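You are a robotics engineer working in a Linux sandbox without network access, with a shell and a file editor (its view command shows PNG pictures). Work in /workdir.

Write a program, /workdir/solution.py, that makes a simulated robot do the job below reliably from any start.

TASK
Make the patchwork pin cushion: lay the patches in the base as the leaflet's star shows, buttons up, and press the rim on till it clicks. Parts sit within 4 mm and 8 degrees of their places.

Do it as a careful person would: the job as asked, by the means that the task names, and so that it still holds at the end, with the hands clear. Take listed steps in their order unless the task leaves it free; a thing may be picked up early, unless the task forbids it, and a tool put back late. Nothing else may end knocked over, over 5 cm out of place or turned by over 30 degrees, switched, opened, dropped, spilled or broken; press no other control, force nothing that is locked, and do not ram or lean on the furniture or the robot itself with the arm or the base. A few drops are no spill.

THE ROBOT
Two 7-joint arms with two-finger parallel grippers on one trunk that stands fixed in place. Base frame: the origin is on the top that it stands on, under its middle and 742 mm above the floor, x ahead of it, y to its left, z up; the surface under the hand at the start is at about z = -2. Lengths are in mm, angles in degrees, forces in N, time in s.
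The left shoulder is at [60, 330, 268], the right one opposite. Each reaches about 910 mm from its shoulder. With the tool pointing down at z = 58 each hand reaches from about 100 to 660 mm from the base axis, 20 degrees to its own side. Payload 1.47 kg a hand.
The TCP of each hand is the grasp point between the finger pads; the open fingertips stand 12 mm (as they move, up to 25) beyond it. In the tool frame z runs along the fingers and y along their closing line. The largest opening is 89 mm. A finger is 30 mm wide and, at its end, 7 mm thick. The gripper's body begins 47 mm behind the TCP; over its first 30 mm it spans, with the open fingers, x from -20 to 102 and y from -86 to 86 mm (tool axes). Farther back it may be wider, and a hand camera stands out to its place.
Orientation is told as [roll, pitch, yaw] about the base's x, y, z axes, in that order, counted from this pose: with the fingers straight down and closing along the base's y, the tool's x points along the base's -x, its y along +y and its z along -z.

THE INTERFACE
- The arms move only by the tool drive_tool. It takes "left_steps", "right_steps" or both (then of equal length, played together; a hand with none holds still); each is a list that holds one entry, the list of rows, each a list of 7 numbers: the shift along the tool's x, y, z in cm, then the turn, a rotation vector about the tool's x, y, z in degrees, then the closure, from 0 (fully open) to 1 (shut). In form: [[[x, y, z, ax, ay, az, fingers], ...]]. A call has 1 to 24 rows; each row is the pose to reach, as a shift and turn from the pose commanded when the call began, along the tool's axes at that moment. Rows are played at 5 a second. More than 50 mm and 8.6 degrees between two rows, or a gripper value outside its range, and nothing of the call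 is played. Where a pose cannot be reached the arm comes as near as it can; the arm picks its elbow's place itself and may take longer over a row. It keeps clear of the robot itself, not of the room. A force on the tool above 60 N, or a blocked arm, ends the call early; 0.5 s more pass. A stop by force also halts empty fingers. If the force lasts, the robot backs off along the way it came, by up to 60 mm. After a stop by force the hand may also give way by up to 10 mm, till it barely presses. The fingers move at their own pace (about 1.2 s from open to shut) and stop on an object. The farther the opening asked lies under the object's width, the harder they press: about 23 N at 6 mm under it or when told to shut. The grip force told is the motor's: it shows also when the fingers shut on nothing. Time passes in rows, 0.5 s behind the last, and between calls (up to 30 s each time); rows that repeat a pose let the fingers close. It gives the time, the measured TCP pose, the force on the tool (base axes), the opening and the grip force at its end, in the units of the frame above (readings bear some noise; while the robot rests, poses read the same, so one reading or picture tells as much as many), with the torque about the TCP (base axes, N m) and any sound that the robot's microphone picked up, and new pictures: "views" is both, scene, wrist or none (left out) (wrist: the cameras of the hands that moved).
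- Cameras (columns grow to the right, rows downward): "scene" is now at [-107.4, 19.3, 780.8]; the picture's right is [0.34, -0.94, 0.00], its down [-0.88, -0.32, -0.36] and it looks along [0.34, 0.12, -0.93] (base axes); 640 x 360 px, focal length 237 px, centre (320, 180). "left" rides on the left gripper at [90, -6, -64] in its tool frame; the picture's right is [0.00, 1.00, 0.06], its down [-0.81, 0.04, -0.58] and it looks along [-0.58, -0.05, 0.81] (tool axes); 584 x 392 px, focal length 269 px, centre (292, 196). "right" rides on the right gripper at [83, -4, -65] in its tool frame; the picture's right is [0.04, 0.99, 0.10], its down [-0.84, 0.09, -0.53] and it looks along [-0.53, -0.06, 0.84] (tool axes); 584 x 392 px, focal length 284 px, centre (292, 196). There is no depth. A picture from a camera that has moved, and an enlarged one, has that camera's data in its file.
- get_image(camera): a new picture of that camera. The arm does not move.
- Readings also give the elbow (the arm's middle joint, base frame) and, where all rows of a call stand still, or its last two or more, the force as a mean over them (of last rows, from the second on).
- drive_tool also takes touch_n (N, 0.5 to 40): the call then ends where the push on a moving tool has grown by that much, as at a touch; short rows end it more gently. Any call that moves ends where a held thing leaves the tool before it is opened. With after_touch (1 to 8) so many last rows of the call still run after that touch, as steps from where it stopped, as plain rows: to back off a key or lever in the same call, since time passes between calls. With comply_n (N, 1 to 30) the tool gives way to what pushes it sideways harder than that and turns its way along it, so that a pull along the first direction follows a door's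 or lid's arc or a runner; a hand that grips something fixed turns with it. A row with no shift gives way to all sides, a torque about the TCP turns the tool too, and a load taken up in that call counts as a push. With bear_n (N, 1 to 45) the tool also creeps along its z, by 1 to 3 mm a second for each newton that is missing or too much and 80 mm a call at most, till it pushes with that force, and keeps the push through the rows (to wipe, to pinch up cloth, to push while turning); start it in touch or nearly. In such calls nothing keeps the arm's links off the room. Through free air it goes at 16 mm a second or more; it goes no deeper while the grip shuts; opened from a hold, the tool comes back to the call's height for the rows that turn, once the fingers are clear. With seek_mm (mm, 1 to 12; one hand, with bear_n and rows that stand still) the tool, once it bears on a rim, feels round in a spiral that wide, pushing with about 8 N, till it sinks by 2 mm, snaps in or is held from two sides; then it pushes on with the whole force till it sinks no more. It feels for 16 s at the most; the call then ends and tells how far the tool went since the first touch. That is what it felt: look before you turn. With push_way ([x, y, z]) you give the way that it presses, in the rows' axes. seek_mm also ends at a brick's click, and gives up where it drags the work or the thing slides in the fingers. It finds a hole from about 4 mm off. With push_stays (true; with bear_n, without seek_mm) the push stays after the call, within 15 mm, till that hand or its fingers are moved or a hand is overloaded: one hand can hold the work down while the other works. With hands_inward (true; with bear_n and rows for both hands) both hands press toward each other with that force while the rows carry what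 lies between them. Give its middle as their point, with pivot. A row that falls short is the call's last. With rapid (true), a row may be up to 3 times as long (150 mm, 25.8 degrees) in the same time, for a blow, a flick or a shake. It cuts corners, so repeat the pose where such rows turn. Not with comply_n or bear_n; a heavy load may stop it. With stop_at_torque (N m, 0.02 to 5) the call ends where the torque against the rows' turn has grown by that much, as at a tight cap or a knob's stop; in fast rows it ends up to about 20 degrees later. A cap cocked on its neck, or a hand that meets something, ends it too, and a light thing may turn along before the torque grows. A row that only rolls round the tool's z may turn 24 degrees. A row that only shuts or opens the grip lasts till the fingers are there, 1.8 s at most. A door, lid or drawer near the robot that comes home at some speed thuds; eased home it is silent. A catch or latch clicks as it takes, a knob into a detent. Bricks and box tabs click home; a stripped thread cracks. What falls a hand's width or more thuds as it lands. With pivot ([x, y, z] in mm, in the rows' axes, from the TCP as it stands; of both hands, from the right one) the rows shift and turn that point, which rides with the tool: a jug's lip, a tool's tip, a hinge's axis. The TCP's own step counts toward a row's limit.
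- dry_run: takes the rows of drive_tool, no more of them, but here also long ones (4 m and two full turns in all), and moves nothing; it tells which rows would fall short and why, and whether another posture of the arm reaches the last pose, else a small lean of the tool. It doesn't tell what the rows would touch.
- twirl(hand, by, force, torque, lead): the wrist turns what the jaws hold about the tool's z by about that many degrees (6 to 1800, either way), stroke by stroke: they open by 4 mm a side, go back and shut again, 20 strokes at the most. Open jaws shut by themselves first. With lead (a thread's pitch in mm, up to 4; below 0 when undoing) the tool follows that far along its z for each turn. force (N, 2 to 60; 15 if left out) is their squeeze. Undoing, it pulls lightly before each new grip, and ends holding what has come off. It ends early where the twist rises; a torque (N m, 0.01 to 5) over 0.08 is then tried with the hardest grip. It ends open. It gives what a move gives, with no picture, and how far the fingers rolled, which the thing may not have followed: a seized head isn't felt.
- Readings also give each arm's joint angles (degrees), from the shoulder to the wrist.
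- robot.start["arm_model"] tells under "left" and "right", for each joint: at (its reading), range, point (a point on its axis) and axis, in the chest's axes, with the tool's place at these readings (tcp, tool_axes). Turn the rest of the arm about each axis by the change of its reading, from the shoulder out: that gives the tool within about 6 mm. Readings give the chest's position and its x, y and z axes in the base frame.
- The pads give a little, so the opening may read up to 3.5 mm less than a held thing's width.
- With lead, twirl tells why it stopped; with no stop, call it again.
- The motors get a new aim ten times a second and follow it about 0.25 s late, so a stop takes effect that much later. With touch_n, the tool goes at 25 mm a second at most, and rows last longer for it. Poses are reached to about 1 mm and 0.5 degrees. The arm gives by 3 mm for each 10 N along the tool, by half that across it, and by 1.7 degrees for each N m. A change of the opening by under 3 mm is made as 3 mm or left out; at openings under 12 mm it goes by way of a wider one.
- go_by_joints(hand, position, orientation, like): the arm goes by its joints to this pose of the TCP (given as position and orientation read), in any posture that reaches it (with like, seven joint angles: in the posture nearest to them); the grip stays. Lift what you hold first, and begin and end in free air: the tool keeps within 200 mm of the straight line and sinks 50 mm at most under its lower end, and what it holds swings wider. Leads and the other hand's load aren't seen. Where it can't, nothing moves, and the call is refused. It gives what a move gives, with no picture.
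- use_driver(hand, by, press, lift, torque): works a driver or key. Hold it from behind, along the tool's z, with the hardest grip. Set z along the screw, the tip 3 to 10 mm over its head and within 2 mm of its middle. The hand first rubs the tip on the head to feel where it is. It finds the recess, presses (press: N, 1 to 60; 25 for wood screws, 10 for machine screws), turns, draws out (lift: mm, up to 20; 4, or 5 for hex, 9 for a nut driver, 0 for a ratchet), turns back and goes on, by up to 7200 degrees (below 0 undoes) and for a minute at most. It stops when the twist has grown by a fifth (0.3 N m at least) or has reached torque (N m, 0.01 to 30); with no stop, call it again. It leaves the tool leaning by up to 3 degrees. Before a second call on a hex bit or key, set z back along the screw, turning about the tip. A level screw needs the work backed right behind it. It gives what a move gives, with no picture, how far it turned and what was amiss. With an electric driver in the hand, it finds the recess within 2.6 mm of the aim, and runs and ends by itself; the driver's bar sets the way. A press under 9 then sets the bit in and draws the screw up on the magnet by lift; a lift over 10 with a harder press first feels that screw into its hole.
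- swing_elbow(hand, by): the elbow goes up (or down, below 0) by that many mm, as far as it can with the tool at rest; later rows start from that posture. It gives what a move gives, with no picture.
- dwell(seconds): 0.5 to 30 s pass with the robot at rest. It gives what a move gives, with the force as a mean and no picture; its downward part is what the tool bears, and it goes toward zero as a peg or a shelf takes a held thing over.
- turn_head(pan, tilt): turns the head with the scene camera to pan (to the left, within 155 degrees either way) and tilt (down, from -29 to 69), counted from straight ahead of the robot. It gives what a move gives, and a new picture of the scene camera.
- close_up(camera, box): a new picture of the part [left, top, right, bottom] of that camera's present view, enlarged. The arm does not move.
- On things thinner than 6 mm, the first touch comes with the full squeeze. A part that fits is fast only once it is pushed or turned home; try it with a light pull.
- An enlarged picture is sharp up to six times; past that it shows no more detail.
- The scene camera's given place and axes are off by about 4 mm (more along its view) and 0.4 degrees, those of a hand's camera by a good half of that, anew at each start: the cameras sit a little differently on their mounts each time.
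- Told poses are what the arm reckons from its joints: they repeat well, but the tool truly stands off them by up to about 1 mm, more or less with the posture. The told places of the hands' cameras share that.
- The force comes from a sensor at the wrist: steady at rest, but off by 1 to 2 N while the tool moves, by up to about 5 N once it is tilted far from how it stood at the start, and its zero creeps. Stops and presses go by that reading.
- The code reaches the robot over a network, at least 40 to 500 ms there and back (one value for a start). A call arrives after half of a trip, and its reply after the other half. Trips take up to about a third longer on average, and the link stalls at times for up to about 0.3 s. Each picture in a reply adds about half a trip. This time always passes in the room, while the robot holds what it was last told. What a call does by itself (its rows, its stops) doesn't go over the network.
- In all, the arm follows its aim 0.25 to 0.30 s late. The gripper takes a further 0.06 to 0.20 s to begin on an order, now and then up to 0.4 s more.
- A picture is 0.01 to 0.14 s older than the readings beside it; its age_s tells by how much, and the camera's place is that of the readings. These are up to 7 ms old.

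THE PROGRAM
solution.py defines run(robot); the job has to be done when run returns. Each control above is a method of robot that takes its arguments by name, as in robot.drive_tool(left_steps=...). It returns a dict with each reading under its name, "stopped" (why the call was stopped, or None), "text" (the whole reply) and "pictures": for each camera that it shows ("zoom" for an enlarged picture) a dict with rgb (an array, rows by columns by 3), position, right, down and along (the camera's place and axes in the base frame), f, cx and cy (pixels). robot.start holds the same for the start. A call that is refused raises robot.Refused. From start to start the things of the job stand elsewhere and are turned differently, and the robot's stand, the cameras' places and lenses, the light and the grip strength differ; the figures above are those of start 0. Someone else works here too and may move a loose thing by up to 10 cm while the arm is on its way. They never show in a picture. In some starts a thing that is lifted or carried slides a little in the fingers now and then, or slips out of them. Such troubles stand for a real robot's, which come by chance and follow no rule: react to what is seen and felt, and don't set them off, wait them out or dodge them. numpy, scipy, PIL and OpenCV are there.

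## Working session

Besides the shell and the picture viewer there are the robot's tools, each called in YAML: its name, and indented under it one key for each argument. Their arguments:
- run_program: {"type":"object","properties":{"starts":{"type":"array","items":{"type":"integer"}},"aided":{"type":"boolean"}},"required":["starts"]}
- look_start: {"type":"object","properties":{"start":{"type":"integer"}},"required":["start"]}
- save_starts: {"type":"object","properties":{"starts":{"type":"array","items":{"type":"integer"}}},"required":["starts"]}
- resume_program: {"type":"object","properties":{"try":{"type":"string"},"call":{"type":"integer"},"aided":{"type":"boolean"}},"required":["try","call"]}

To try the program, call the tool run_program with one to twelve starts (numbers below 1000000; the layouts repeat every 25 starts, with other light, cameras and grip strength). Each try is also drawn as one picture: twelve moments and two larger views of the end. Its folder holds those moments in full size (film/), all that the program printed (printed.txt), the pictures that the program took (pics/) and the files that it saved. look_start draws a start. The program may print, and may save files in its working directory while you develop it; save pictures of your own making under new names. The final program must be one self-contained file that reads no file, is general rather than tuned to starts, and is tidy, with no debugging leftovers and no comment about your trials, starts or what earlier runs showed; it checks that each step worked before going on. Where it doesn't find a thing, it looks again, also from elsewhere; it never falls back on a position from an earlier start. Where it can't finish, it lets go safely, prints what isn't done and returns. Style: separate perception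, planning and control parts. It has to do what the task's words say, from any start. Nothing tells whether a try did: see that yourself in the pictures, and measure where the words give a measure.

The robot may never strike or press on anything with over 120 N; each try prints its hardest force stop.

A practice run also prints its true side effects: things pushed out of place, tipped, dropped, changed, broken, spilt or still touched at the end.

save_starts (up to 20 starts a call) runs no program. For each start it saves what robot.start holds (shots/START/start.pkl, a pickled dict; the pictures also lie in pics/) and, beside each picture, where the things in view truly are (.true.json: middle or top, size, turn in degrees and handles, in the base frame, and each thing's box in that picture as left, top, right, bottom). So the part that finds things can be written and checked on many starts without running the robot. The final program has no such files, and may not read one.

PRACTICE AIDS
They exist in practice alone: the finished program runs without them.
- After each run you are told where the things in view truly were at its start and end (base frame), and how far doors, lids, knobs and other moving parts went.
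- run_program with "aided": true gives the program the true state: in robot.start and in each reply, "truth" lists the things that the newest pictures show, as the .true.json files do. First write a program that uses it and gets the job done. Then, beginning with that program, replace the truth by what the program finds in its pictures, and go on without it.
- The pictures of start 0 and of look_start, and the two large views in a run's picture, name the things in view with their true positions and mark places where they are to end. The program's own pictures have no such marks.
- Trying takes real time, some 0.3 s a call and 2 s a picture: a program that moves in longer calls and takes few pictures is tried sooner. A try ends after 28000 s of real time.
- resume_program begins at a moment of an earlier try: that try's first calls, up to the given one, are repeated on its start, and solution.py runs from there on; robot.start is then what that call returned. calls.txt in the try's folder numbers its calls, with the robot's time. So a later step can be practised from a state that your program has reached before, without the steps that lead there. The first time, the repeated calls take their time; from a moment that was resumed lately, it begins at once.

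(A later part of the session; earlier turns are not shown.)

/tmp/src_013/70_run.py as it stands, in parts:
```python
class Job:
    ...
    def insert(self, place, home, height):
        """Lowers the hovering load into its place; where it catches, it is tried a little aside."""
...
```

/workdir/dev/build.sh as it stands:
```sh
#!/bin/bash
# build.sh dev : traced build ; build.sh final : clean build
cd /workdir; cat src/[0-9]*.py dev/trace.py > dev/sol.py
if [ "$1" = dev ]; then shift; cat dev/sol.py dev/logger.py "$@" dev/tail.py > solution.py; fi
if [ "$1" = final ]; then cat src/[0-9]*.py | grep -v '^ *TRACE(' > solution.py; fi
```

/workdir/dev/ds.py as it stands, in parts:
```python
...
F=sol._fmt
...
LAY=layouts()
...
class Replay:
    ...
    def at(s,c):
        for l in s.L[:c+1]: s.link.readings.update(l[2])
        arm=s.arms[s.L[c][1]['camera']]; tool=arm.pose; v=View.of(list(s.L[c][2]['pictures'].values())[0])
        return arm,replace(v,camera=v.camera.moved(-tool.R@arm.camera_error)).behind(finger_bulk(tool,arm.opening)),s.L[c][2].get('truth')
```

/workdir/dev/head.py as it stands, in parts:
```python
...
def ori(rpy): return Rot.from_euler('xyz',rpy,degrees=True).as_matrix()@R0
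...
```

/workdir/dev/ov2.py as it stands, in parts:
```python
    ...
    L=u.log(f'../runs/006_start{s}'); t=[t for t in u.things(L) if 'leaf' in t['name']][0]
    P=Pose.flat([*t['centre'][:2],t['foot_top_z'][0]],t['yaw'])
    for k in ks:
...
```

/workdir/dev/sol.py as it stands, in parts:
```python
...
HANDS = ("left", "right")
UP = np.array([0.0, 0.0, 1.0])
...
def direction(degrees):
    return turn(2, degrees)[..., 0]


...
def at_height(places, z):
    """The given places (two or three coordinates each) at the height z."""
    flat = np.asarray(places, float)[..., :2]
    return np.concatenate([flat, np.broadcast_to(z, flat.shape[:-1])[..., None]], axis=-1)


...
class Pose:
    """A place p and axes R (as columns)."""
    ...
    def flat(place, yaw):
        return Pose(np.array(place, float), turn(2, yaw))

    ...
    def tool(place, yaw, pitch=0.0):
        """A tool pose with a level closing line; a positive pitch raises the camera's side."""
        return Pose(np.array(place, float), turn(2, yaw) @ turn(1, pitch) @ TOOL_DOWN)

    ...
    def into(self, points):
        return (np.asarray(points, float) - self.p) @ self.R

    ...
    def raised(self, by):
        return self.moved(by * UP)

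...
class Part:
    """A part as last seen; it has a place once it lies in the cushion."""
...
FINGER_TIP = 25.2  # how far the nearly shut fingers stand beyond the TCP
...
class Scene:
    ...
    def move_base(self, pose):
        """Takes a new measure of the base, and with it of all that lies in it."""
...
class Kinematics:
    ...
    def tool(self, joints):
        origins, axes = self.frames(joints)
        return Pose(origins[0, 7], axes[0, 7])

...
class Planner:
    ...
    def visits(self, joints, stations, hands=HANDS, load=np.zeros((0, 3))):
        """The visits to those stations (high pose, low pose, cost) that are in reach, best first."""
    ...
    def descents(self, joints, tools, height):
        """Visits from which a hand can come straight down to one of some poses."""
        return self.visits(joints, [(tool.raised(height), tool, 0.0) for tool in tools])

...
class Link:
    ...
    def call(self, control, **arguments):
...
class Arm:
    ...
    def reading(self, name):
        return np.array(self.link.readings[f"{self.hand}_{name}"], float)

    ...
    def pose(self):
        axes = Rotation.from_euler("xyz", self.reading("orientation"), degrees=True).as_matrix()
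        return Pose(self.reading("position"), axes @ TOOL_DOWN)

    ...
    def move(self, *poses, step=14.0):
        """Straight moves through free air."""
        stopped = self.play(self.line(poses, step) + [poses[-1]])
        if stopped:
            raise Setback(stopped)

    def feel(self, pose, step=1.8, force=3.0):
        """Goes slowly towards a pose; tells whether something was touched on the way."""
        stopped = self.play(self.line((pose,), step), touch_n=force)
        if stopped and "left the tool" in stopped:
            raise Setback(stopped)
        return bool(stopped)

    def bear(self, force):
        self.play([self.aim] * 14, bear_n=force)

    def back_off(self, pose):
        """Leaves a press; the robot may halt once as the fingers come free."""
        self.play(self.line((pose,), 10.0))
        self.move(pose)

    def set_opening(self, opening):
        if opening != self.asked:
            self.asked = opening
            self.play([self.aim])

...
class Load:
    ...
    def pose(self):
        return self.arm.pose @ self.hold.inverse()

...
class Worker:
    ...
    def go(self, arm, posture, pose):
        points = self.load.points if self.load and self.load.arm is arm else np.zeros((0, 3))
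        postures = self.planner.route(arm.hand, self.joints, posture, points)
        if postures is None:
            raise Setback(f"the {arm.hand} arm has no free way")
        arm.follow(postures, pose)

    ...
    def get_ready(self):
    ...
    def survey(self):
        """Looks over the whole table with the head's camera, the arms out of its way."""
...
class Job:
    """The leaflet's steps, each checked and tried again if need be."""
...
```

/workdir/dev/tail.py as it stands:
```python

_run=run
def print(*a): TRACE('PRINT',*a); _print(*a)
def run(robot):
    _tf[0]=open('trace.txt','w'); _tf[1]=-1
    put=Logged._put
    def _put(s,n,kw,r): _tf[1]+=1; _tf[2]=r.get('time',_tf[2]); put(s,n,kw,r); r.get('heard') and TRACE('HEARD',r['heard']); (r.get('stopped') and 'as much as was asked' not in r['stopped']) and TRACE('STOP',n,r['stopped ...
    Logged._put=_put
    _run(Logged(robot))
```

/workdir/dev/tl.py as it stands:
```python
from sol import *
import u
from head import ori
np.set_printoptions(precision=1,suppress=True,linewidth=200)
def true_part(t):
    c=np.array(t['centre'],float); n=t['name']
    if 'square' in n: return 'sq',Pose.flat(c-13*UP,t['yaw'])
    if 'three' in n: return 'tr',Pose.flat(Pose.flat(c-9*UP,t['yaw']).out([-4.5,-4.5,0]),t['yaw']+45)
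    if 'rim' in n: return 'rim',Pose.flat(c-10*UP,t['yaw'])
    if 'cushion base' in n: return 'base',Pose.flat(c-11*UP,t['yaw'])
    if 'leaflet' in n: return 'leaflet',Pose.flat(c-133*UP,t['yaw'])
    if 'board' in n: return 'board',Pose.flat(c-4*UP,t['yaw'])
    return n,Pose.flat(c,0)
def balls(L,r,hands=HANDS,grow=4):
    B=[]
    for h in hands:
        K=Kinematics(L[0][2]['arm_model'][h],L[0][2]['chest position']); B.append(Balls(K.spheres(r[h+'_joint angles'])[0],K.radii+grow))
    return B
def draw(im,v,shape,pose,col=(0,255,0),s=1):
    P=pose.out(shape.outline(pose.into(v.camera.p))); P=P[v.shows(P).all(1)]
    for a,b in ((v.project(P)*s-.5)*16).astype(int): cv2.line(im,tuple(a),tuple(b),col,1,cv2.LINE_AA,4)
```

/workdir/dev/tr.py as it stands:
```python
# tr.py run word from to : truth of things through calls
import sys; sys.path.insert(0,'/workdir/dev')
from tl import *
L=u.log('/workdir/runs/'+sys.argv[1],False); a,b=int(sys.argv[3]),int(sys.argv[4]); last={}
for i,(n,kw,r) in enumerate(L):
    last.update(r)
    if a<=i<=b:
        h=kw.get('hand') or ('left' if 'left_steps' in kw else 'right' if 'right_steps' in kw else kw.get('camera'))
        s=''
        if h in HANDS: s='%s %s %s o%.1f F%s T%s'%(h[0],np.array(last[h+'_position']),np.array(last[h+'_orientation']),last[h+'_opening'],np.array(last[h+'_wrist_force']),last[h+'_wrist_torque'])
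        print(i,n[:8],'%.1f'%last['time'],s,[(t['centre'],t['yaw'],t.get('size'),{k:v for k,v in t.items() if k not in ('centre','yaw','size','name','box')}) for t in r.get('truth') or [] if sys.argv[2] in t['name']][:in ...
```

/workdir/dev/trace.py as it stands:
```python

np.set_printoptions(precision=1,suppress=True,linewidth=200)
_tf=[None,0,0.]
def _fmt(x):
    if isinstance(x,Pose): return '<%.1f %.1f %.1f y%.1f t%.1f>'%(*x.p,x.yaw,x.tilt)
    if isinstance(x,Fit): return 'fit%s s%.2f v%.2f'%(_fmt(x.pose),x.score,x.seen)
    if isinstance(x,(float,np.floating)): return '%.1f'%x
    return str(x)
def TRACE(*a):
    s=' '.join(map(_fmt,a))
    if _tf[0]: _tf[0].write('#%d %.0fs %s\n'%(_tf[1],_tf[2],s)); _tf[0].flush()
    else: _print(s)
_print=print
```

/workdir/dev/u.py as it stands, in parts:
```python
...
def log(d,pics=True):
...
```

```bash
cd /workdir && for r in 010_start0 ; do grep -E "^(bear|near|touch|over|off)" runs/$r/printed.txt | sed -E 's/\[\{.*//' | sed -E 's/\] \[[^]]*\] F/] F/' | cut -c1-130; done; for r in 020_start2 021_start2; do echo == $r; cat runs/$r/printed.txt | cut -c1-120 | head -40; done; for d in runs/022_start{1,2,4,8,10,11} runs/028_start{16,17,19}; do echo $d; grep -E "press [0-9]|HEARD" $d/trace.txt | sed -E 's/ [0-9]+s / /' | tr '\n' '|' | cut -c1-900; echo; done
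```

```text
over 43.3 [343.2, 176.9, 92.7] F [-0.2, 0.1, 0.1] o 0.0 None {} 
near 44.4 [342.5, 176.7, 72.9] F [0.4, 0.4, 0.2] o 0.0 None {} 
touch 46.8 [343.1, 176.5, 61.6] F [-0.3, 0.2, 1.3] o 0.0 stopped in row 9 (right hand): the force on the tool changed by as much a
bear 49.5 [343.6, 177.1, 60.7] F [-3.7, -7.0, 15.0] o 0.0 None {} 
off 50.7 [342.4, 175.6, 84.8] F [0.0, 0.3, 0.3] o 0.0 None {} 
over 51.9 [342.5, 175.7, 84.8] F [0.2, 0.2, 0.2] o 0.0 None {} 
near 53.0 [341.8, 176.1, 65.3] F [-0.1, 0.1, 0.3] o 0.0 None {} 
touch 54.6 [342.4, 176.9, 61.7] F [-0.2, -0.1, 1.5] o 0.0 stopped in row 5 (right hand): the force on the tool changed by as much 
bear 57.3 [343.2, 177.8, 60.2] F [-10.9, -20.3, 43.9] o 0.0 None {} 
off 58.6 [342.3, 175.0, 68.5] F [0.0, 0.1, 0.3] o 0.0 None {} 
over 60.4 [182.0, 169.9, 69.1] F [0.0, 0.3, 0.2] o 0.0 None {} 
near 61.5 [182.7, 171.6, 60.4] F [-1.6, -8.1, 22.6] o 0.0 None {} 
touch 62.6 [182.6, 170.9, 61.3] F [-0.1, -0.1, 3.0] o 0.0 stopped in row 3 (right hand): the force on the tool changed by as much 
bear 65.4 [182.8, 171.5, 60.6] F [-4.0, -19.2, 43.5] o 0.0 None {} 
off 66.6 [182.6, 169.0, 70.7] F [-0.1, 0.1, 0.1] o 0.0 None {} 
over 68.2 [265.5, 91.9, 71.0] F [0.0, 0.1, 0.2] o 0.0 None {} 
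near 69.3 [265.7, 93.4, 60.5] F [-4.3, -8.5, 21.1] o 0.0 None {} 
touch 70.4 [265.4, 92.8, 60.4] F [-0.3, -0.1, 1.2] o 0.0 stopped in row 2 (right hand): the force on the tool changed by as much a
bear 73.1 [265.7, 93.3, 60.1] F [-8.8, -19.3, 45.0] o 0.0 None {} 
off 74.5 [265.0, 93.2, 72.1] F [0.0, 0.0, 0.2] o 0.0 None {} 
over 76.2 [259.4, 253.4, 72.2] F [-0.2, 0.0, 0.3] o 0.0 None {} 
near 77.3 [259.6, 253.7, 60.8] F [-2.5, -7.1, 14.8] o 0.0 None {'heard': 'snap'} 
touch 78.5 [259.5, 253.3, 60.9] F [-0.5, -1.3, 2.3] o 0.0 stopped in row 3 (right hand): the force on the tool changed by as much 
bear 81.2 [260.0, 254.3, 60.4] F [-8.1, -24.6, 44.0] o 0.0 None {} 
off 82.5 [260.1, 252.6, 67.2] F [-0.1, 0.1, 0.1] o 0.0 None {} 
== 020_start2
touch True [-47.1  46.8  43.2] False
6 [-46.5  46.5  42.9] [   0.     0.2 -147. ] [-1.7 -0.7  6.3] [ 4.9 13.   0. ] 89.2 False
10 [-46.3  46.3  42.8] [   0.1    0.3 -146.9] [-3.9 -2.  10. ] [0.6 9.5 0. ] 89.2 False
14 [-46.1  45.7  42.2] [   0.1    0.5 -146.9] [-5.2 -2.4 14.7] [1.3 5.8 0. ] 89.2 False
18 [-45.1  45.4  41.7] [   0.2    0.5 -146.9] [-5.9 -3.1 17.9] [-0.9  5.6  0. ] 89.2 False
23 [-44.6  45.   41.5] [   0.2    0.5 -146.8] [-7.1 -3.7 21.5] [-3.1  7.7 -0. ] 89.6 False
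28 [-44.1  44.6  41.4] [   0.1    0.6 -146.6] [-9.6 -5.  27.8] [-3.5  3.7 -0. ] 90.0 False
35 [-43.6  44.   40.9] [   0.2    0.6 -146.7] [-11.9  -6.6  34.6] [-4.6  2.9 -0. ] 90.4 False
45 [-42.8  43.1  40.6] [   0.1    0.7 -146.6] [-16.2  -8.7  45.6] [-6.7  3.1 -0.1] 90.8 False
45 [-42.5  42.2  40.3] [   0.1    0.8 -146.7] [-14.3  -7.9  44.7] [-8.8  3.2 -0.1] 91.2 False
stopped in row 5 (right hand): the held thing left the tool; the commanded pose is now the measured one
[-47.1  46.7 107.6] False
touch True [ 47.3 -47.1  43.2] False
6 [ 47.7 -48.   42.8] [   0.     0.1 -147. ] [-1.6  0.4  7.1] [-20.2  17.9  -0. ] 89.2 False
10 [ 47.8 -48.3  42.7] [   0.     0.1 -147. ] [-3.3 -0.7  9.9] [-14.   10.4  -0. ] 89.2 False
14 [ 48.2 -47.9  41.7] [   0.     0.2 -147. ] [-5.9 -2.4 13.4] [-9.2  7.5 -0. ] 89.2 True
[ 47.2 -47.1  91.9] True
== 021_start2
touch True [ 47.1 -47.5  43.1] False
6 [ 47.5 -47.7  42.7] [   0.     0.1 -147.1] [-1.2 -0.3  6.1] [-24.3  20.7  -0. ] 89.2 False
10 [ 47.6 -48.   43. ] [  -0.1    0.2 -147.2] [-2.7 -0.8  9.9] [-17.9  11.4  -0.1] 89.2 False
12 [ 48.  -48.4  42.1] [  -0.1    0.3 -147.2] [-2.5 -1.1 12.2] [-17.7   7.8  -0.1] 89.2 False
14 [ 48.  -48.6  42. ] [  -0.1    0.3 -147.2] [-3.7 -1.5 13.8] [-16.4   8.6  -0.1] 89.2 False
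16 [ 48.2 -48.8  42. ] [  -0.1    0.2 -147.3] [-4.8 -2.5 15.4] [-14.1   4.8  -0.1] 89.2 False
18 [ 48.4 -49.   42.3] [  -0.2    0.3 -147.3] [-5.9 -3.1 17.9] [-13.3   4.3  -0.1] 89.6 False
20 [ 49.  -49.4  42.1] [  -0.1    0.4 -147.4] [-4.7 -2.4 19.5] [-14.7   6.5  -0.1] 89.6 False
[ 47.  -46.5  85.7] False
touch True [-46.9  47.   43.5] False
6 [-46.3  46.2  42.9] [  -0.1    0.3 -147.2] [-2.3 -0.4  6.2] [ 4.6 30.8 -0. ] 89.2 False
10 [-46.4  46.   42.8] [  -0.1    0.4 -147.2] [-3.5 -0.6  8.4] [ 4.3 20.2 -0. ] 89.2 False
12 [-46.2  45.7  42.1] [  -0.2    0.5 -147.2] [-5.1 -1.4 11.6] [ 2.3 11.  -0. ] 89.2 False
14 [-46.3  45.5  41.6] [  -0.1    0.2 -147.3] [-5.5 -2.7 13.5] [-8.  10.5 -0. ] 89.2 True
[-46.7  46.6  93.2] True
runs/022_start1
#316 press 28.0 -0.6 [-6.  -4.9 26.6] False|#322 press 28.0 -0.4 [-7.9 -3.3 27.9] False|#328 HEARD snap|#328 press 42.0 -0.7 [-14.  -11.9  43.7] True|

runs/022_start2
#362 HEARD snap|#362 press 28.0 -1.5 [-9.9 -4.8 27.6] True|

runs/022_start4
#441 press 28.0 -1.2 [ -6.4 -10.6  27.8] False|#446 HEARD snap|#447 press 28.0 -1.1 [ -7.4 -10.8  28. ] True|

runs/022_start8
#508 press 28.0 -1.1 [ -6.  -10.3  27.6] False|#513 HEARD snap|#514 press 28.0 -0.9 [ -6.  -10.7  28.5] True|

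runs/022_start10
#364 press 28.0 -0.2 [-7.9 -9.9 29. ] False|#369 HEARD snap|#370 press 28.0 -0.0 [-7.7 -9.2 28.5] True|

runs/022_start11
#691 press 28.0 -0.7 [-11.   -1.9  28.3] False|#697 HEARD snap|#697 press 28.0 -0.7 [-13.2  -0.5  27.5] True|

runs/028_start16
#602 press 28.0 -2.1 [-5.6  4.4 27.7] False|#608 HEARD snap|#608 press 28.0 -2.2 [-6.8  6.2 27.9] True|

runs/028_start17
#371 press 28.0 -1.2 [-5.  -7.2 27.6] False|#377 press 28.0 -0.6 [-5.1 -8.2 28.4] False|#383 press 42.0 -2.3 [ -0.7 -13.   41.6] False|#384 HEARD snap|

runs/028_start19
#371 press 28.0 1.7 [-5.6 10.  28.9] False|#377 press 28.0 1.5 [-6.8  9.9 28.7] False|#383 press 42.0 1.1 [-7.3 12.2 41.5] False|#389 press 42.0 0.9 [-5.6 14.6 41.6] False|#395 press 45.0 1.2 [-9.8 16.8 44.8] False|#401 press 45.0 0.8 [-11.9  16.2  44.2] False|#408 press 28.0 1.5 [-6.3 11.1 27.7] False|#414 press 28.0 1.3 [-7.  10.6 28.8] False|#420 press 42.0 1.0 [-7.5 12.7 41.4] False|#426 press 42.0 1.1 [-5.9 14.8 41.4] False|#432 press 45.0 1.3 [-10.   16.   44.6] False|#438 press 45.0 0.9 [-11.8  15.2  45.1] False|#445 press 28.0 1.5 [-5.   9.2 28.4] False|#451 press 28.0 1.5 [-6.8  8.2 27.8] False|#457 press 42.0 1.0 [-7.6 13.2 41.6] False|#463 press 42.0 1.5 [-5.4 14.6 40.9] False|#469 press 45.0 1.0 [-10.4  16.6  45.6] False|#475 HEARD snap|#475 press 45.0 0.2 [-12.5  16.3  44.8] True|
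```

```bash
cd /workdir && sed -n '/^#359 /,/^#371 /p' runs/028_start19/trace.txt | cut -c1-150; cat > dev/ex10.py <<'E'

def run(robot):
    start=dict(robot.start); start['pictures']={h:robot.get_image(camera=h)['pictures'][h] for h in HANDS}
    class R2:
        def __getattr__(s,n): return start if n=='start' else getattr(robot,n)
    job=Job(R2()); w=job.worker; sc=w.scene
    w.get_ready(); w.survey()
    t=[t for t in robot.get_image(camera='scene')['truth'] if 'cushion rim' in t['name']][0]
    b=Pose.flat(np.array(t['centre'])-21*UP,t['yaw']); sc.parts=[Part('base',b)]; sc.move_base(b)
    for side,forces in ((0,[45]),(180,[45]),(90,[45]),(270,[6,9,12,15,18,21,24,27,30,35,40,45])):
        tools=[b@Pose.tool(at_height(80*direction(side),30+FINGER_TIP),side+yaw) for yaw in (90,270)]
        visit=w.visit(w.planner.descents(w.joints,tools,50.)); arm=w.arms[visit.hand]; tool=tools[visit.index]
        arm.set_opening(0.); arm.move(tool.raised(18)); arm.feel(tool.raised(-4)); print(side,visit.hand,arm.pose.p[2]-tool.p[2])
        for f in forces:
            arm.bear(f); print(f,b.into(arm.pose.p),arm.reading('wrist_force'),w.link.clicked)
            if w.link.clicked: break
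        arm.back_off(visit.pose)
E
dev/build.sh dev dev/ex10.py; cat > /tmp/p.py <<'E'
import sys,glob; sys.path.insert(0,'dev')
from tl import *
for d in sys.argv[1:]:
    L=u.log('runs/'+d,False); print(d)
    for i,(n,kw,r) in enumerate(L):
        if 'bear_n' in kw:
            h='left' if 'left_steps' in kw else 'right'; R=ori(r[h+'_orientation']); F=R.T@r[h+'_wrist_force']; T=R.T@r[h+'_wrist_torque']*1000
            y=(T[0]+12*F[1])/F[2]; print('  ',i,h,'%.0f y %.0f split %.0f %.0f'%(-F[2],y,-F[2]*(.5+y/96),-F[2]*(.5-y/96)),r.get('heard') or '',end=';')
    print()
E
python3 /tmp/p.py 028_start19 028_start7 028_start17 028_start14 022_start1
```

```text
#359 673s lower <-0.8 -1.2 2.8 y0.1 t0.1> [3.2 1.4 0.2]
#362 676s base fit<324.5 -154.6 16.8 y13.8 t0.1> s0.77 v0.70 <1.1 0.5 -2.3 y-0.1 t0.0>
#370 696s press touch left 135.0 3.0
#371 699s press 28.0 1.7 [-5.6 10.  28.9] False
028_start19
   371 left 29 y -15 split 10 19 ;   377 left 29 y -11 split 11 18 ;   383 left 42 y -22 split 11 30 ;   389 left 42 y -20 split 12 29 ;   395 left 45 y -13 split 16 29 ;   401 left 44 y -14 split 16 29 ;   408 left 28 y -12 split 11 17 ;   414 left 29 y -9 split 12 17 ;   420 left 41 y -20 split 12 29 ;   426 left 41 y -19 split 13 29 ;   432 left 45 y -13 split 16 28 ;   438 left 45 y -14 split 16 29 ;   445 left 28 y -9 split 12 17 ;   451 left 28 y -12 split 10 17 ;   457 left 42 y -18 split 13 29 ;   463 left 41 y -18 split 13 28 ;   469 left 46 y -13 split 17 29 ;   475 left 45 y -18 split 14 31 snap;
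028_start7
   434 left 27 y -21 split 8 19 ;   440 left 28 y -17 split 9 19 ;   446 left 41 y 8 split 24 17 ;   452 left 42 y 11 split 26 16 snap;
028_start17
   371 right 28 y 11 split 17 11 ;   377 right 28 y 7 split 16 12 ;   383 right 42 y 10 split 25 17 ;
028_start14
   567 left 28 y -22 split 8 20 ;   577 right 28 y 7 split 16 12 ;   583 right 41 y 16 split 28 14 ;   589 right 42 y 17 split 28 13 snap;
022_start1
   316 right 27 y 14 split 17 10 ;   322 right 28 y 15 split 18 9 ;   328 right 44 y -4 split 20 24 snap;
```

resume_program:
  try: "028_start19"
  call: 362
  aided: true

```text
start 19: the program ran to its end; ended at 826 s after 60 calls; force stops 0; side effects: none; picture: runs/031_start19/film.png
truly, at the start (base frame, mm): square patch middle [429.0, 34.0, 20.0], turned -70.0 degrees; square patch middle [191.0, 145.0, 20.0], turned -80.0 degrees; square patch middle [409.0, 117.0, 20.0], turned -71.0 degrees; square patch middle [288.0, 169.0, 20.0], turned -79.0 degrees; three-cornered patch middle [205.0, 72.0, 16.0], turned -72.0 degrees; three-cornered patch middle [296.0, -307.0, 16.0], turned -74.0 degrees; three-cornered patch middle [383.0, 200.0, 16.0], turned -79.0 degrees; three-cornered patch middle [302.0, 96.0, 16.0], turned -71.0 degrees; three-cornered patch middle [233.0, -18.0, 16.0], turned 100.0 degrees; three-cornered patch middle [337.0, 8.0, 16.0], turned 102.0 degrees; three-cornered patch middle [458.0, -52.0, 16.0], turned 108.0 degrees; cushion rim middle [535.0, -413.0, 17.0], turned 82.0 degrees; pin cushion leaflet middle [617.0, 14.0, 132.0], turned -73.0 degrees; brown project board middle [369.0, -140.0, 3.0], turned -76.0 degrees; weighted cushion base middle [326.0, -151.0, 18.0], turned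 -76.0 degrees
truly, at the end (base frame, mm): square patch middle [328.0, -161.0, 30.0], turned -76.0 degrees; square patch middle [292.0, -220.0, 30.0], turned -76.0 degrees; square patch middle [363.0, -102.0, 30.0], turned -76.0 degrees; square patch middle [269.0, -126.0, 30.0], turned 14.0 degrees; square patch middle [386.0, -197.0, 30.0], turned -76.0 degrees; three-cornered patch middle [311.0, -121.0, 26.0], turned 14.0 degrees; three-cornered patch middle [344.0, -201.0, 26.0], turned -166.0 degrees; three-cornered patch middle [289.0, -178.0, 26.0], turned 104.0 degrees; three-cornered patch middle [370.0, -144.0, 26.0], turned -76.0 degrees; three-cornered patch middle [382.0, -155.0, 26.0], turned 103.0 degrees; three-cornered patch middle [333.0, -213.0, 26.0], turned 14.0 degrees; three-cornered patch middle [322.0, -107.0, 26.0], turned -166.0 degrees; three-cornered patch middle [273.0, -167.0, 26.0], turned -76.0 degrees; cushion rim middle [328.0, -161.0, 28.0], turned 14.0 degrees; weighted cushion base middle [328.0, -161.0, 18.0], turned -76.0 degrees; brown project board middle [370.0, -142.0, 3.0], turned -76.0 degrees
0 right 0.29999999999999716
45 [83.   0.1 54. ] [-14.7  -8.7  45.7] False
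180 left 0.09999999999999432
45 [-80.   -1.5  53.8] [-8.8 21.7 45.1] False
90 left 0.09999999999999432
45 [ 0.6 78.7 53.8] [-10.9  18.4  45.9] False
270 left 0.09999999999999432
6 [  0.5 -80.7  55. ] [-1.   1.1  5.8] False
9 [  0.2 -81.   54.3] [-0.8  2.4  8.5] False
12 [  0.3 -81.2  54.3] [-1.8  4.2 11.9] False
15 [  0.3 -81.4  54.2] [-2.4  5.5 14.8] False
18 [  0.3 -81.9  54.1] [-3.2  6.  17.3] False
21 [  0.4 -82.3  54.1] [-4.4  8.6 22.1] False
24 [  0.8 -82.4  54.1] [-4.5  7.6 22.8] False
27 [  0.9 -83.   54. ] [-4.3  9.4 27. ] False
30 [  1.  -83.8  53.9] [-5.4 10.6 31.2] False
35 [  1.3 -84.6  54.2] [-6.7 13.2 35.9] False
40 [  1.4 -85.4  54.1] [-6.3 13.4 39.3] False
45 [  1.8 -86.4  54.1] [-7.6 14.9 44.7] False
```

```bash
cd /workdir && python3 dev/tr.py 031_start19 cushion 20 60 | sed -E 's/\[181.0, 181.0, 2..0\], //g; s/foot_top_z/z/g' | cut -c1-260; cat > dev/ex10.py <<'E'

def run(robot):
    start=dict(robot.start); start['pictures']={h:robot.get_image(camera=h)['pictures'][h] for h in HANDS}
    class R2:
        def __getattr__(s,n): return start if n=='start' else getattr(robot,n)
    job=Job(R2()); w=job.worker; sc=w.scene
    w.get_ready(); w.survey()
    t=[t for t in robot.get_image(camera='scene')['truth'] if 'cushion rim' in t['name']][0]
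    b=Pose.flat(np.array(t['centre'])-21*UP,t['yaw']); sc.parts=[Part('base',b)]; sc.move_base(b)
    for side,hand in ((90,'left'),(270,'right')):
        tools=[b@Pose.tool(at_height(80*direction(side),30+FINGER_TIP),side+yaw) for yaw in (180,)]
        visit=w.planner.visits(w.joints,[(t.raised(50),t,0) for t in tools],[hand])[0]; arm=w.arms[hand]; tool=tools[visit.index]
        w.go(arm,visit.posture,visit.pose)
        arm.set_opening(0.); arm.move(tool.raised(18)); arm.feel(tool.raised(-4)); print(side,visit.hand,arm.pose.p[2]-tool.p[2])
    for f in [4,6,8,10,12,15,18,21,24,27,30,35,40,45]:
        rows=[[[0,0,0,0,0,0,1]]*12]
        w.link.call('drive_tool',left_steps=rows,right_steps=rows,bear_n=f)
        print(f,*[(b.into(arm.pose.p),arm.reading('wrist_force')) for arm in w.arms.values()],w.link.clicked)
        if w.link.clicked: break
E
dev/build.sh dev dev/ex10.py
```

```text
20 go_by_jo 718.1 r [ 402.4 -135.4  111.9] [ -0.2   0.1 104. ] o23.2 F[0.8 0.  0.2] T[-0.02, 0.13, -0.01] [([324.0, -155.0, 28.0], 14.0, {'tilt': 0, 'z': [18.0, 38.0]}), ([324.0, -154.0, 18.0], -76.0, {'tilt': 0, 'z': [7.0, 29.0]})] 
21 drive_to 719.8 r [ 402.7 -135.3  111.8] [  0.   -0.1 103.9] o0.0 F[0.8 0.  0.1] T[-0.03, 0.13, 0.0] [([324.0, -155.0, 28.0], 14.0, {'tilt': 0, 'z': [18.0, 38.0]}), ([324.0, -154.0, 18.0], -76.0, {'tilt': 0, 'z': [7.0, 29.0]})] 
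22 drive_to 721.5 r [ 402.8 -135.5   79.9] [  0.   -0.1 103.9] o0.0 F[0.8 0.2 0.2] T[-0.06, 0.14, -0.01] [([324.0, -155.0, 28.0], 14.0, {'tilt': 0, 'z': [18.0, 38.0]}), ([324.0, -154.0, 18.0], -76.0, {'tilt': 0, 'z': [7.0, 29.0]})] 
23 drive_to 724.9 r [ 402.7 -135.7   62.5] [  0.   -0.1 103.9] o0.0 F[0.6 0.1 0.8] T[-0.05, 0.12, 0.0] [([324.0, -154.0, 28.0], 14.0, {'tilt': 0, 'z': [18.0, 38.0]}), ([324.0, -154.0, 18.0], -76.0, {'tilt': 0, 'z': [7.0, 29.0]})] stopped in row 13 (right hand)
24 drive_to 728.5 r [ 404.5 -134.8   61. ] [  0.   0. 104.] o0.0 F[-14.7  -8.7  45.7] T[-0.35, 0.58, 0.04] [([325.0, -154.0, 29.0], 14.0, {'tilt': 2, 'z': [17.0, 42.0]}), ([325.0, -154.0, 18.0], -76.0, {'tilt': 0, 'z': [7.0, 29.0]})] 
25 drive_to 730.6 r [ 399.1 -137.    92.8] [  0.   -0.1 103.9] o0.0 F[0.5 0.2 0. ] T[-0.06, 0.09, -0.01] [([324.0, -154.0, 28.0], 14.0, {'tilt': 0, 'z': [18.0, 38.0]}), ([325.0, -154.0, 18.0], -76.0, {'tilt': 0, 'z': [7.0, 29.0]})] 
26 drive_to 732.0 r [ 401.7 -135.4  112.4] [  0.   -0.1 103.9] o0.0 F[0.7 0.  0.1] T[-0.02, 0.11, 0.0] [([324.0, -154.0, 28.0], 14.0, {'tilt': 0, 'z': [18.0, 38.0]}), ([325.0, -154.0, 18.0], -76.0, {'tilt': 0, 'z': [7.0, 29.0]})] 
27 go_by_jo 734.4 r [ 475.6 -569.6  278.4] [ -6.7 -10.3  52.7] o0.0 F[0.3 0.  0.1] T[-0.03, 0.06, 0.0] [([324.0, -154.0, 28.0], 14.0, {'tilt': 0, 'z': [18.0, 38.0]})] 
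28 go_by_jo 736.5 r [  33.7 -848.9  320.6] [ -0.2 -16.5  -1.3] o0.0 F[0.5 0.  0.2] T[-0.02, 0.1, -0.01] [([324.0, -154.0, 28.0], 14.0, {'tilt': 0, 'z': [18.0, 38.0]})] 
29 go_by_jo 738.9 l [483.1 466.7 308.7] [   9.3   -9.  -122.6] o23.2 F[ 0.1 -0.9  0.1] T[0.12, 0.05, 0.0] [([324.0, -154.0, 28.0], 14.0, {'tilt': 0, 'z': [18.0, 38.0]})] 
30 go_by_jo 740.7 l [514.1 108.2 253.1] [ -0.2   4.  171.5] o23.2 F[ 0.1 -0.7 -0.2] T[0.09, 0.05, 0.01] [([324.0, -154.0, 28.0], 14.0, {'tilt': 0, 'z': [18.0, 38.0]}), ([617.0, 14.0, 132.0], -73.0, [420.0, 193.0, 265.0], {'tilt': 0, 'z': [-1.0, 264.0]})] 
31 go_by_jo 742.4 l [ 246.  -174.6  112.2] [  0.   -0.3 104.1] o23.2 F[-0.2 -1.  -0.7] T[0.15, 0.02, 0.0] [([324.0, -154.0, 28.0], 14.0, {'tilt': 0, 'z': [18.0, 38.0]}), ([325.0, -154.0, 18.0], -76.0, {'tilt': 0, 'z': [7.0, 29.0]})] 
32 drive_to 743.9 l [ 246.3 -174.2  112.2] [ -0.1   0.1 104. ] o0.0 F[ 0.  -0.4 -0.6] T[0.06, 0.02, -0.01] [([324.0, -154.0, 28.0], 14.0, {'tilt': 0, 'z': [18.0, 38.0]}), ([325.0, -154.0, 18.0], -76.0, {'tilt': 0, 'z': [7.0, 29.0]})] 
33 drive_to 745.6 l [ 246.  -173.9   80.1] [ -0.1   0.  104. ] o0.0 F[ 0.  -0.5 -0.1] T[0.08, 0.02, 0.0] [([324.0, -154.0, 28.0], 14.0, {'tilt': 0, 'z': [18.0, 38.0]}), ([325.0, -154.0, 18.0], -76.0, {'tilt': 0, 'z': [7.0, 29.0]})] 
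34 drive_to 749.1 l [ 246.4 -174.7   62.3] [ -0.1   0.  104. ] o0.0 F[-0.3 -0.1  0.6] T[0.09, -0.01, 0.0] [([325.0, -154.0, 28.0], 14.0, {'tilt': 0, 'z': [18.0, 38.0]}), ([325.0, -154.0, 18.0], -76.0, {'tilt': 0, 'z': [7.0, 29.0]})] stopped in row 13 (left han
35 drive_to 752.8 l [ 246.7 -175.8   60.8] [ -0.2   0.  104.1] o0.0 F[-8.8 21.7 45.1] T[0.68, 0.19, 0.06] [([325.0, -155.0, 28.0], 14.0, {'tilt': 1, 'z': [17.0, 39.0]}), ([325.0, -155.0, 18.0], -76.0, {'tilt': 0, 'z': [7.0, 29.0]})] 
36 drive_to 754.7 l [ 246.2 -173.7   86.8] [ -0.1   0.  104. ] o0.0 F[-0.2 -0.7 -0.7] T[0.11, 0.0, -0.01] [([325.0, -155.0, 28.0], 14.0, {'tilt': 0, 'z': [18.0, 38.0]}), ([325.0, -155.0, 18.0], -76.0, {'tilt': 0, 'z': [7.0, 29.0]})] 
37 drive_to 756.1 l [ 246.6 -174.2  112.8] [  0.4   0.  104. ] o0.0 F[-0.2 -0.5 -0.8] T[0.08, 0.0, -0.01] [([325.0, -155.0, 28.0], 14.0, {'tilt': 0, 'z': [18.0, 38.0]}), ([325.0, -155.0, 18.0], -76.0, {'tilt': 0, 'z': [7.0, 29.0]})] 
38 go_by_jo 758.8 l [304.8 -77.1 112. ] [   0.    -0.1 -166. ] o0.0 F[ 0.  -0.6 -0.5] T[0.09, 0.02, 0.0] [([325.0, -155.0, 28.0], 14.0, {'tilt': 0, 'z': [18.0, 38.0]}), ([325.0, -155.0, 18.0], -76.0, {'tilt': 0, 'z': [7.0, 29.0]})] 
39 drive_to 760.4 l [304.4 -77.1  80.4] [   0.    -0.1 -166.2] o0.0 F[-0.3 -0.8 -0.7] T[0.11, -0.02, 0.0] [([325.0, -155.0, 28.0], 14.0, {'tilt': 0, 'z': [18.0, 38.0]}), ([325.0, -155.0, 18.0], -76.0, {'tilt': 0, 'z': [7.0, 29.0]})] 
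40 drive_to 763.9 l [304.9 -77.6  62.3] [   0.    -0.1 -166.2] o0.0 F[-0.4 -0.5  0.4] T[0.11, -0.01, 0.0] [([325.0, -155.0, 28.0], 14.0, {'tilt': 0, 'z': [18.0, 38.0]}), ([325.0, -155.0, 18.0], -76.0, {'tilt': 0, 'z': [7.0, 29.0]})] stopped in row 13 (left han
41 drive_to 767.6 l [305.5 -78.5  60.8] [   0.1    0.  -166.1] o0.0 F[-10.9  18.4  45.9] T[0.51, 0.28, 0.02] [([326.0, -156.0, 28.0], 14.0, {'tilt': 1, 'z': [17.0, 39.0]}), ([326.0, -156.0, 18.0], -76.0, {'tilt': 0, 'z': [7.0, 29.0]})] 
42 drive_to 769.5 l [304.4 -76.9  89.6] [   0.1    0.  -165.7] o0.0 F[-0.3 -0.6 -0.5] T[0.08, -0.02, -0.01] [([326.0, -156.0, 28.0], 14.0, {'tilt': 0, 'z': [18.0, 38.0]}), ([326.0, -156.0, 18.0], -76.0, {'tilt': 0, 'z': [7.0, 29.0]})] 
43 drive_to 771.0 l [304.7 -77.  111.9] [   0.    -0.1 -166.1] o0.0 F[ 0.2 -1.1 -0.5] T[0.16, 0.05, -0.01] [([326.0, -156.0, 28.0], 14.0, {'tilt': 0, 'z': [18.0, 38.0]}), ([326.0, -156.0, 18.0], -76.0, {'tilt': 0, 'z': [7.0, 29.0]})] 
44 go_by_jo 772.9 l [ 343.1 -232.6  111.3] [  -0.2   -0.1 -166.2] o0.0 F[-0.1 -0.5 -0.5] T[0.08, 0.01, -0.01] [([326.0, -156.0, 28.0], 14.0, {'tilt': 0, 'z': [18.0, 38.0]}), ([326.0, -156.0, 18.0], -76.0, {'tilt': 0, 'z': [7.0, 29.0]})] 
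45 drive_to 774.6 l [ 343.1 -232.1   80. ] [  -0.1   -0.1 -166.2] o0.0 F[-0.3 -0.7 -0.3] T[0.11, -0.02, 0.0] [([326.0, -156.0, 28.0], 14.0, {'tilt': 0, 'z': [18.0, 38.0]}), ([326.0, -156.0, 18.0], -76.0, {'tilt': 0, 'z': [7.0, 29.0]})] 
46 drive_to 778.0 l [ 343.1 -232.3   62.3] [  -0.1   -0.1 -166.2] o0.0 F[ 0.  -0.5  0.3] T[0.09, 0.01, 0.0] [([326.0, -156.0, 28.0], 14.0, {'tilt': 0, 'z': [18.0, 38.0]}), ([326.0, -156.0, 18.0], -76.0, {'tilt': 0, 'z': [7.0, 29.0]})] stopped in row 13 (left h
47 drive_to 781.6 l [ 344.  -233.2   62. ] [   0.1   -0.1 -166.1] o0.0 F[-1.   1.1  5.8] T[0.13, 0.08, 0.05] [([326.0, -157.0, 29.0], 14.0, {'tilt': 1, 'z': [18.0, 40.0]}), ([326.0, -156.0, 18.0], -76.0, {'tilt': 0, 'z': [7.0, 29.0]})] 
48 drive_to 785.3 l [ 343.8 -233.5   61.3] [   0.1    0.  -166.1] o0.0 F[-0.8  2.4  8.5] T[0.15, 0.08, 0.0] [([326.0, -157.0, 29.0], 14.0, {'tilt': 1, 'z': [17.0, 40.0]}), ([326.0, -156.0, 18.0], -76.0, {'tilt': 0, 'z': [7.0, 29.0]})] 
49 drive_to 788.9 l [ 343.9 -233.7   61.3] [   0.1    0.  -166.1] o0.0 F[-1.8  4.2 11.9] T[0.22, 0.09, 0.01] [([326.0, -157.0, 29.0], 14.0, {'tilt': 1, 'z': [17.0, 40.0]}), ([326.0, -156.0, 18.0], -76.0, {'tilt': 0, 'z': [7.0, 29.0]})] 
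50 drive_to 792.6 l [ 344.  -233.9   61.2] [   0.1    0.  -166.1] o0.0 F[-2.4  5.5 14.8] T[0.27, 0.12, 0.0] [([326.0, -157.0, 29.0], 14.0, {'tilt': 1, 'z': [17.0, 40.0]}), ([326.0, -157.0, 18.0], -76.0, {'tilt': 0, 'z': [7.0, 29.0]})] 
51 drive_to 796.3 l [ 344.1 -234.4   61.1] [   0.2    0.  -166.1] o0.0 F[-3.2  6.  17.3] T[0.26, 0.12, 0.02] [([326.0, -157.0, 29.0], 14.0, {'tilt': 1, 'z': [17.0, 40.0]}), ([326.0, -157.0, 18.0], -76.0, {'tilt': 0, 'z': [7.0, 29.0]})] 
52 drive_to 800.0 l [ 344.3 -234.8   61.1] [   0.2    0.  -166.1] o0.0 F[-4.4  8.6 22.1] T[0.35, 0.16, 0.03] [([326.0, -158.0, 29.0], 14.0, {'tilt': 1, 'z': [17.0, 40.0]}), ([326.0, -157.0, 18.0], -76.0, {'tilt': 0, 'z': [7.0, 29.0]})] 
53 drive_to 803.7 l [ 344.7 -234.8   61.1] [   0.3    0.  -166.1] o0.0 F[-4.5  7.6 22.8] T[0.33, 0.15, 0.04] [([327.0, -158.0, 29.0], 14.0, {'tilt': 1, 'z': [17.0, 40.0]}), ([326.0, -158.0, 18.0], -76.0, {'tilt': 0, 'z': [7.0, 29.0]})] 
54 drive_to 807.4 l [ 344.9 -235.3   61. ] [   0.4    0.1 -166.1] o0.0 F[-4.3  9.4 27. ] T[0.37, 0.19, 0.02] [([327.0, -159.0, 29.0], 14.0, {'tilt': 1, 'z': [17.0, 40.0]}), ([327.0, -158.0, 18.0], -76.0, {'tilt': 0, 'z': [7.0, 29.0]})] 
55 drive_to 811.0 l [ 345.3 -236.1   60.9] [   0.5    0.1 -166.1] o0.0 F[-5.4 10.6 31.2] T[0.4, 0.22, 0.06] [([327.0, -159.0, 29.0], 14.0, {'tilt': 1, 'z': [17.0, 40.0]}), ([327.0, -159.0, 18.0], -76.0, {'tilt': 0, 'z': [7.0, 29.0]})] 
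56 drive_to 814.7 l [ 345.7 -236.8   61.2] [   0.5    0.1 -166.1] o0.0 F[-6.7 13.2 35.9] T[0.48, 0.26, 0.04] [([328.0, -160.0, 29.0], 14.0, {'tilt': 1, 'z': [17.0, 40.0]}), ([327.0, -160.0, 18.0], -76.0, {'tilt': 0, 'z': [7.0, 29.0]})] 
57 drive_to 818.4 l [ 346.  -237.5   61.1] [   0.8    0.1 -166.1] o0.0 F[-6.3 13.4 39.3] T[0.5, 0.29, 0.03] [([328.0, -161.0, 29.0], 14.0, {'tilt': 1, 'z': [17.0, 40.0]}), ([328.0, -160.0, 18.0], -76.0, {'tilt': 0, 'z': [7.0, 29.0]})] 
58 drive_to 822.1 l [ 346.6 -238.4   61.1] [   0.9    0.1 -166.1] o0.0 F[-7.6 14.9 44.7] T[0.52, 0.31, 0.05] [([328.0, -162.0, 29.0], 14.0, {'tilt': 1, 'z': [17.0, 40.0]}), ([328.0, -161.0, 18.0], -76.0, {'tilt': 0, 'z': [7.0, 29.0]})] 
59 drive_to 824.1 l [ 340.6 -227.4   80.7] [  -0.6   -0.1 -166. ] o0.0 F[-0.1 -0.4 -0.5] T[0.06, 0.01, 0.0] [([328.0, -161.0, 28.0], 14.0, {'tilt': 0, 'z': [18.0, 38.0]}), ([328.0, -161.0, 18.0], -76.0, {'tilt': 0, 'z': [7.0, 29.0]})] 
60 drive_to 825.8 l [ 343.3 -232.6  112.2] [  -0.4   -0.1 -166. ] o0.0 F[-0.3 -0.5 -0.7] T[0.07, -0.02, -0.01] [([328.0, -161.0, 28.0], 14.0, {'tilt': 0, 'z': [18.0, 38.0]}), ([328.0, -161.0, 18.0], -76.0, {'tilt': 0, 'z': [7.0, 29.0]})] 
```

resume_program:
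  try: "028_start19"
  call: 362
  aided: true

```text
start 19: the program ran to its end; ended at 758 s after 34 calls; force stops 0; side effects: patch rim is still touched; picture: runs/032_start19/film.png
truly, at the start (base frame, mm): square patch middle [429.0, 34.0, 20.0], turned -70.0 degrees; square patch middle [191.0, 145.0, 20.0], turned -80.0 degrees; square patch middle [409.0, 117.0, 20.0], turned -71.0 degrees; square patch middle [288.0, 169.0, 20.0], turned -79.0 degrees; three-cornered patch middle [205.0, 72.0, 16.0], turned -72.0 degrees; three-cornered patch middle [296.0, -307.0, 16.0], turned -74.0 degrees; three-cornered patch middle [383.0, 200.0, 16.0], turned -79.0 degrees; three-cornered patch middle [302.0, 96.0, 16.0], turned -71.0 degrees; three-cornered patch middle [233.0, -18.0, 16.0], turned 100.0 degrees; three-cornered patch middle [337.0, 8.0, 16.0], turned 102.0 degrees; three-cornered patch middle [458.0, -52.0, 16.0], turned 108.0 degrees; cushion rim middle [535.0, -413.0, 17.0], turned 82.0 degrees; pin cushion leaflet middle [617.0, 14.0, 132.0], turned -73.0 degrees; brown project board middle [369.0, -140.0, 3.0], turned -76.0 degrees; weighted cushion base middle [326.0, -151.0, 18.0], turned -76.0 degrees
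truly, at the end (base frame, mm): square patch middle [325.0, -154.0, 30.0], turned -76.0 degrees; square patch middle [289.0, -214.0, 30.0], turned -76.0 degrees; square patch middle [360.0, -96.0, 30.0], turned -76.0 degrees; square patch middle [266.0, -119.0, 30.0], turned 14.0 degrees; square patch middle [383.0, -191.0, 30.0], turned -76.0 degrees; three-cornered patch middle [308.0, -115.0, 26.0], turned 14.0 degrees; three-cornered patch middle [341.0, -196.0, 26.0], turned -166.0 degrees; three-cornered patch middle [286.0, -171.0, 26.0], turned 104.0 degrees; three-cornered patch middle [367.0, -138.0, 26.0], turned -76.0 degrees; three-cornered patch middle [379.0, -149.0, 26.0], turned 103.0 degrees; three-cornered patch middle [331.0, -209.0, 26.0], turned 14.0 degrees; three-cornered patch middle [319.0, -100.0, 26.0], turned -166.0 degrees; three-cornered patch middle [270.0, -160.0, 26.0], turned -76.0 degrees; cushion rim middle [325.0, -155.0, 27.0], turned 14.0 degrees; weighted cushion base middle [325.0, -155.0, 18.0], turned -76.0 degrees; brown project board middle [370.0, -140.0, 3.0], turned -76.0 degrees
90 left 0.09999999999999432
270 right 0.29999999999999716
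4 (array([-0.5, 79.8, 55.2]), array([-1.1,  1.4,  4.6])) (array([  0.7, -80. ,  55.4]), array([-1.1, -0.7,  5.8])) False
6 (array([-0.4, 79.7, 55.1]), array([-1.8,  2.6,  6.9])) (array([  0.7, -80.2,  55.4]), array([-0.7, -0.9,  5.7])) False
8 (array([-0.2, 79.6, 55.1]), array([-2.3,  3.5,  9.2])) (array([  0.7, -79.9,  55.2]), array([-0.3, -1.6,  8. ])) False
10 (array([-0.2, 79.5, 55.1]), array([-2.5,  3.6,  9.4])) (array([  0.8, -80.1,  55.1]), array([-1.3, -2. , 10.3])) False
12 (array([-0.1, 79.4, 55. ]), array([-1.6,  4.3, 11. ])) (array([  0.9, -80.2,  55.1]), array([-1.6, -1.9, 10.7])) False
15 (array([ 0. , 79.5, 54.9]), array([-2.3,  5.8, 14.9])) (array([  1.3, -80.4,  55.1]), array([-3.7, -2.7, 15.8])) False
18 (array([ 0.1, 79.3, 54. ]), array([-3.3,  7. , 17.7])) (array([  1.1, -80.4,  54.1]), array([-4.7, -3.3, 18.7])) True
```

```bash
cd /workdir && cat dev/ed.py && cat > /tmp/rf.py <<'E'
import sys; sys.path.insert(0,'/workdir/dev')
from ds import *
import re,pickle
D=[]
for d in sorted(glob.glob('runs/02[25678]*')):
    try: R=Replay(d[5:])
    except Exception as e: continue
    n=0
    for l in R.T:
        m=re.match(r'#(\d+) \S+ inspect rim <(\S+) (\S+) (\S+) y(\S+) ',l)
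        if m and n<2:
            c=int(m[1]); arm,v,T=R.at(c); T=T or []
            t=[t for t in T if 'rim' in t['name']]
            if not t: continue
            base=[true_part(x)[1] for x in LAY[int(d.split('start')[1])%25] if 'cushion base' in x['name']][0]
            D.append((d[5:],c,v,Pose.flat([float(m[i]) for i in (2,3,4)],float(m[5])),t[0],base)); n+=1
pickle.dump(D,open('/tmp/rf.pkl','wb'))
for d,c,v,p,t,b in D: print(d,c,F(p),t['centre'],t['yaw'],t['tilt'],b.p[2])
E
python3 /tmp/rf.py
```

```text
def sub(f,a,b,n=1):
    p='/workdir/src/'+f; s=open(p).read()
    assert s.count(a)>=1,(f,a)
    assert n==0 or s.count(a)==n,(f,a,s.count(a))
    open(p,'w').write(s.replace(a,b))
def between(f,a,b,new):
    p='/workdir/src/'+f; s=open(p).read(); i=s.index(a); j=s.index(b,i) if b else len(s)
    open(p,'w').write(s[:i]+new+s[j:])
022_start1 297 <526.6 -391.3 2.2 y19.2 t0.0> [520.0, -388.0, 10.0] -70.0 0 1.0
022_start10 340 <457.4 -303.7 -9.2 y86.2 t0.0> [447.0, -304.0, 11.0] -5.0 3 2.0
022_start11 378 <756.4 -1.6 -10.2 y80.5 t0.0> [756.0, 4.0, 11.0] -9.0 0 1.0
022_start11 452 <761.2 -2.0 -10.7 y80.4 t0.0> [760.0, 4.0, 11.0] -9.0 0 1.0
022_start13 444 <511.6 250.7 1.6 y84.4 t0.0> [508.0, 250.0, 16.0] -5.0 0 7.0
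022_start2 333 <516.4 267.7 -3.2 y73.0 t0.0> [515.0, 272.0, 11.0] -107.0 0 2.0
022_start4 412 <486.0 -210.8 0.9 y37.4 t0.0> [483.0, -205.0, 10.0] 37.0 0 0.0
022_start8 489 <434.5 -175.6 -3.4 y11.2 t0.0> [431.0, -176.0, 9.0] 101.0 0 -1.0
022_start9 813 <471.2 339.9 -9.8 y82.2 t0.0> [467.0, 360.0, 11.0] 82.0 0 1.0
022_start9 818 <467.3 360.1 -0.5 y82.4 t0.0> [467.0, 360.0, 11.0] 82.0 0 1.0
028_start14 296 <359.9 80.1 -6.8 y38.5 t0.0> [353.0, 80.0, 13.0] 129.0 0 3.0
028_start14 378 <353.0 79.4 8.2 y39.0 t0.0> [361.0, 86.0, 13.0] 128.0 0 3.0
028_start16 321 <474.8 313.8 3.2 y80.9 t0.0> [467.0, 316.0, 14.0] -99.0 0 4.0
028_start16 402 <466.7 316.8 3.1 y81.3 t0.0> [468.0, 316.0, 14.0] -98.0 0 4.0
028_start17 346 <313.4 -221.0 3.6 y82.8 t0.0> [310.0, -216.0, 9.0] -7.0 0 -1.0
028_start19 342 <530.7 -417.4 -7.0 y83.8 t0.0> [535.0, -413.0, 17.0] 82.0 4 7.0
028_start20 328 <484.4 -166.7 -11.8 y30.0 t0.0> [482.0, -165.0, 9.0] 30.0 0 -1.0
028_start21 313 <454.6 -193.5 -3.1 y6.5 t0.0> [447.0, -190.0, 12.0] 7.0 0 3.0
028_start22 349 <433.4 -239.8 -17.0 y27.6 t0.0> [432.0, -243.0, 16.0] 120.0 4 7.0
028_start22 355 <429.0 -243.3 -14.5 y29.6 t0.0> [432.0, -243.0, 16.0] 120.0 4 7.0
028_start23 297 <418.9 -174.1 4.0 y3.6 t0.0> [418.0, -175.0, 8.0] 94.0 0 -1.0
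028_start5 345 <433.3 -135.1 2.1 y65.5 t0.0> [429.0, -140.0, 17.0] 65.0 0 7.0
028_start7 297 <494.1 382.7 -13.0 y87.8 t0.0> [478.0, 371.0, 15.0] -93.0 3 6.0
028_start7 302 <477.4 370.7 2.1 y86.7 t0.0> [478.0, 371.0, 15.0] -93.0 3 6.0
```

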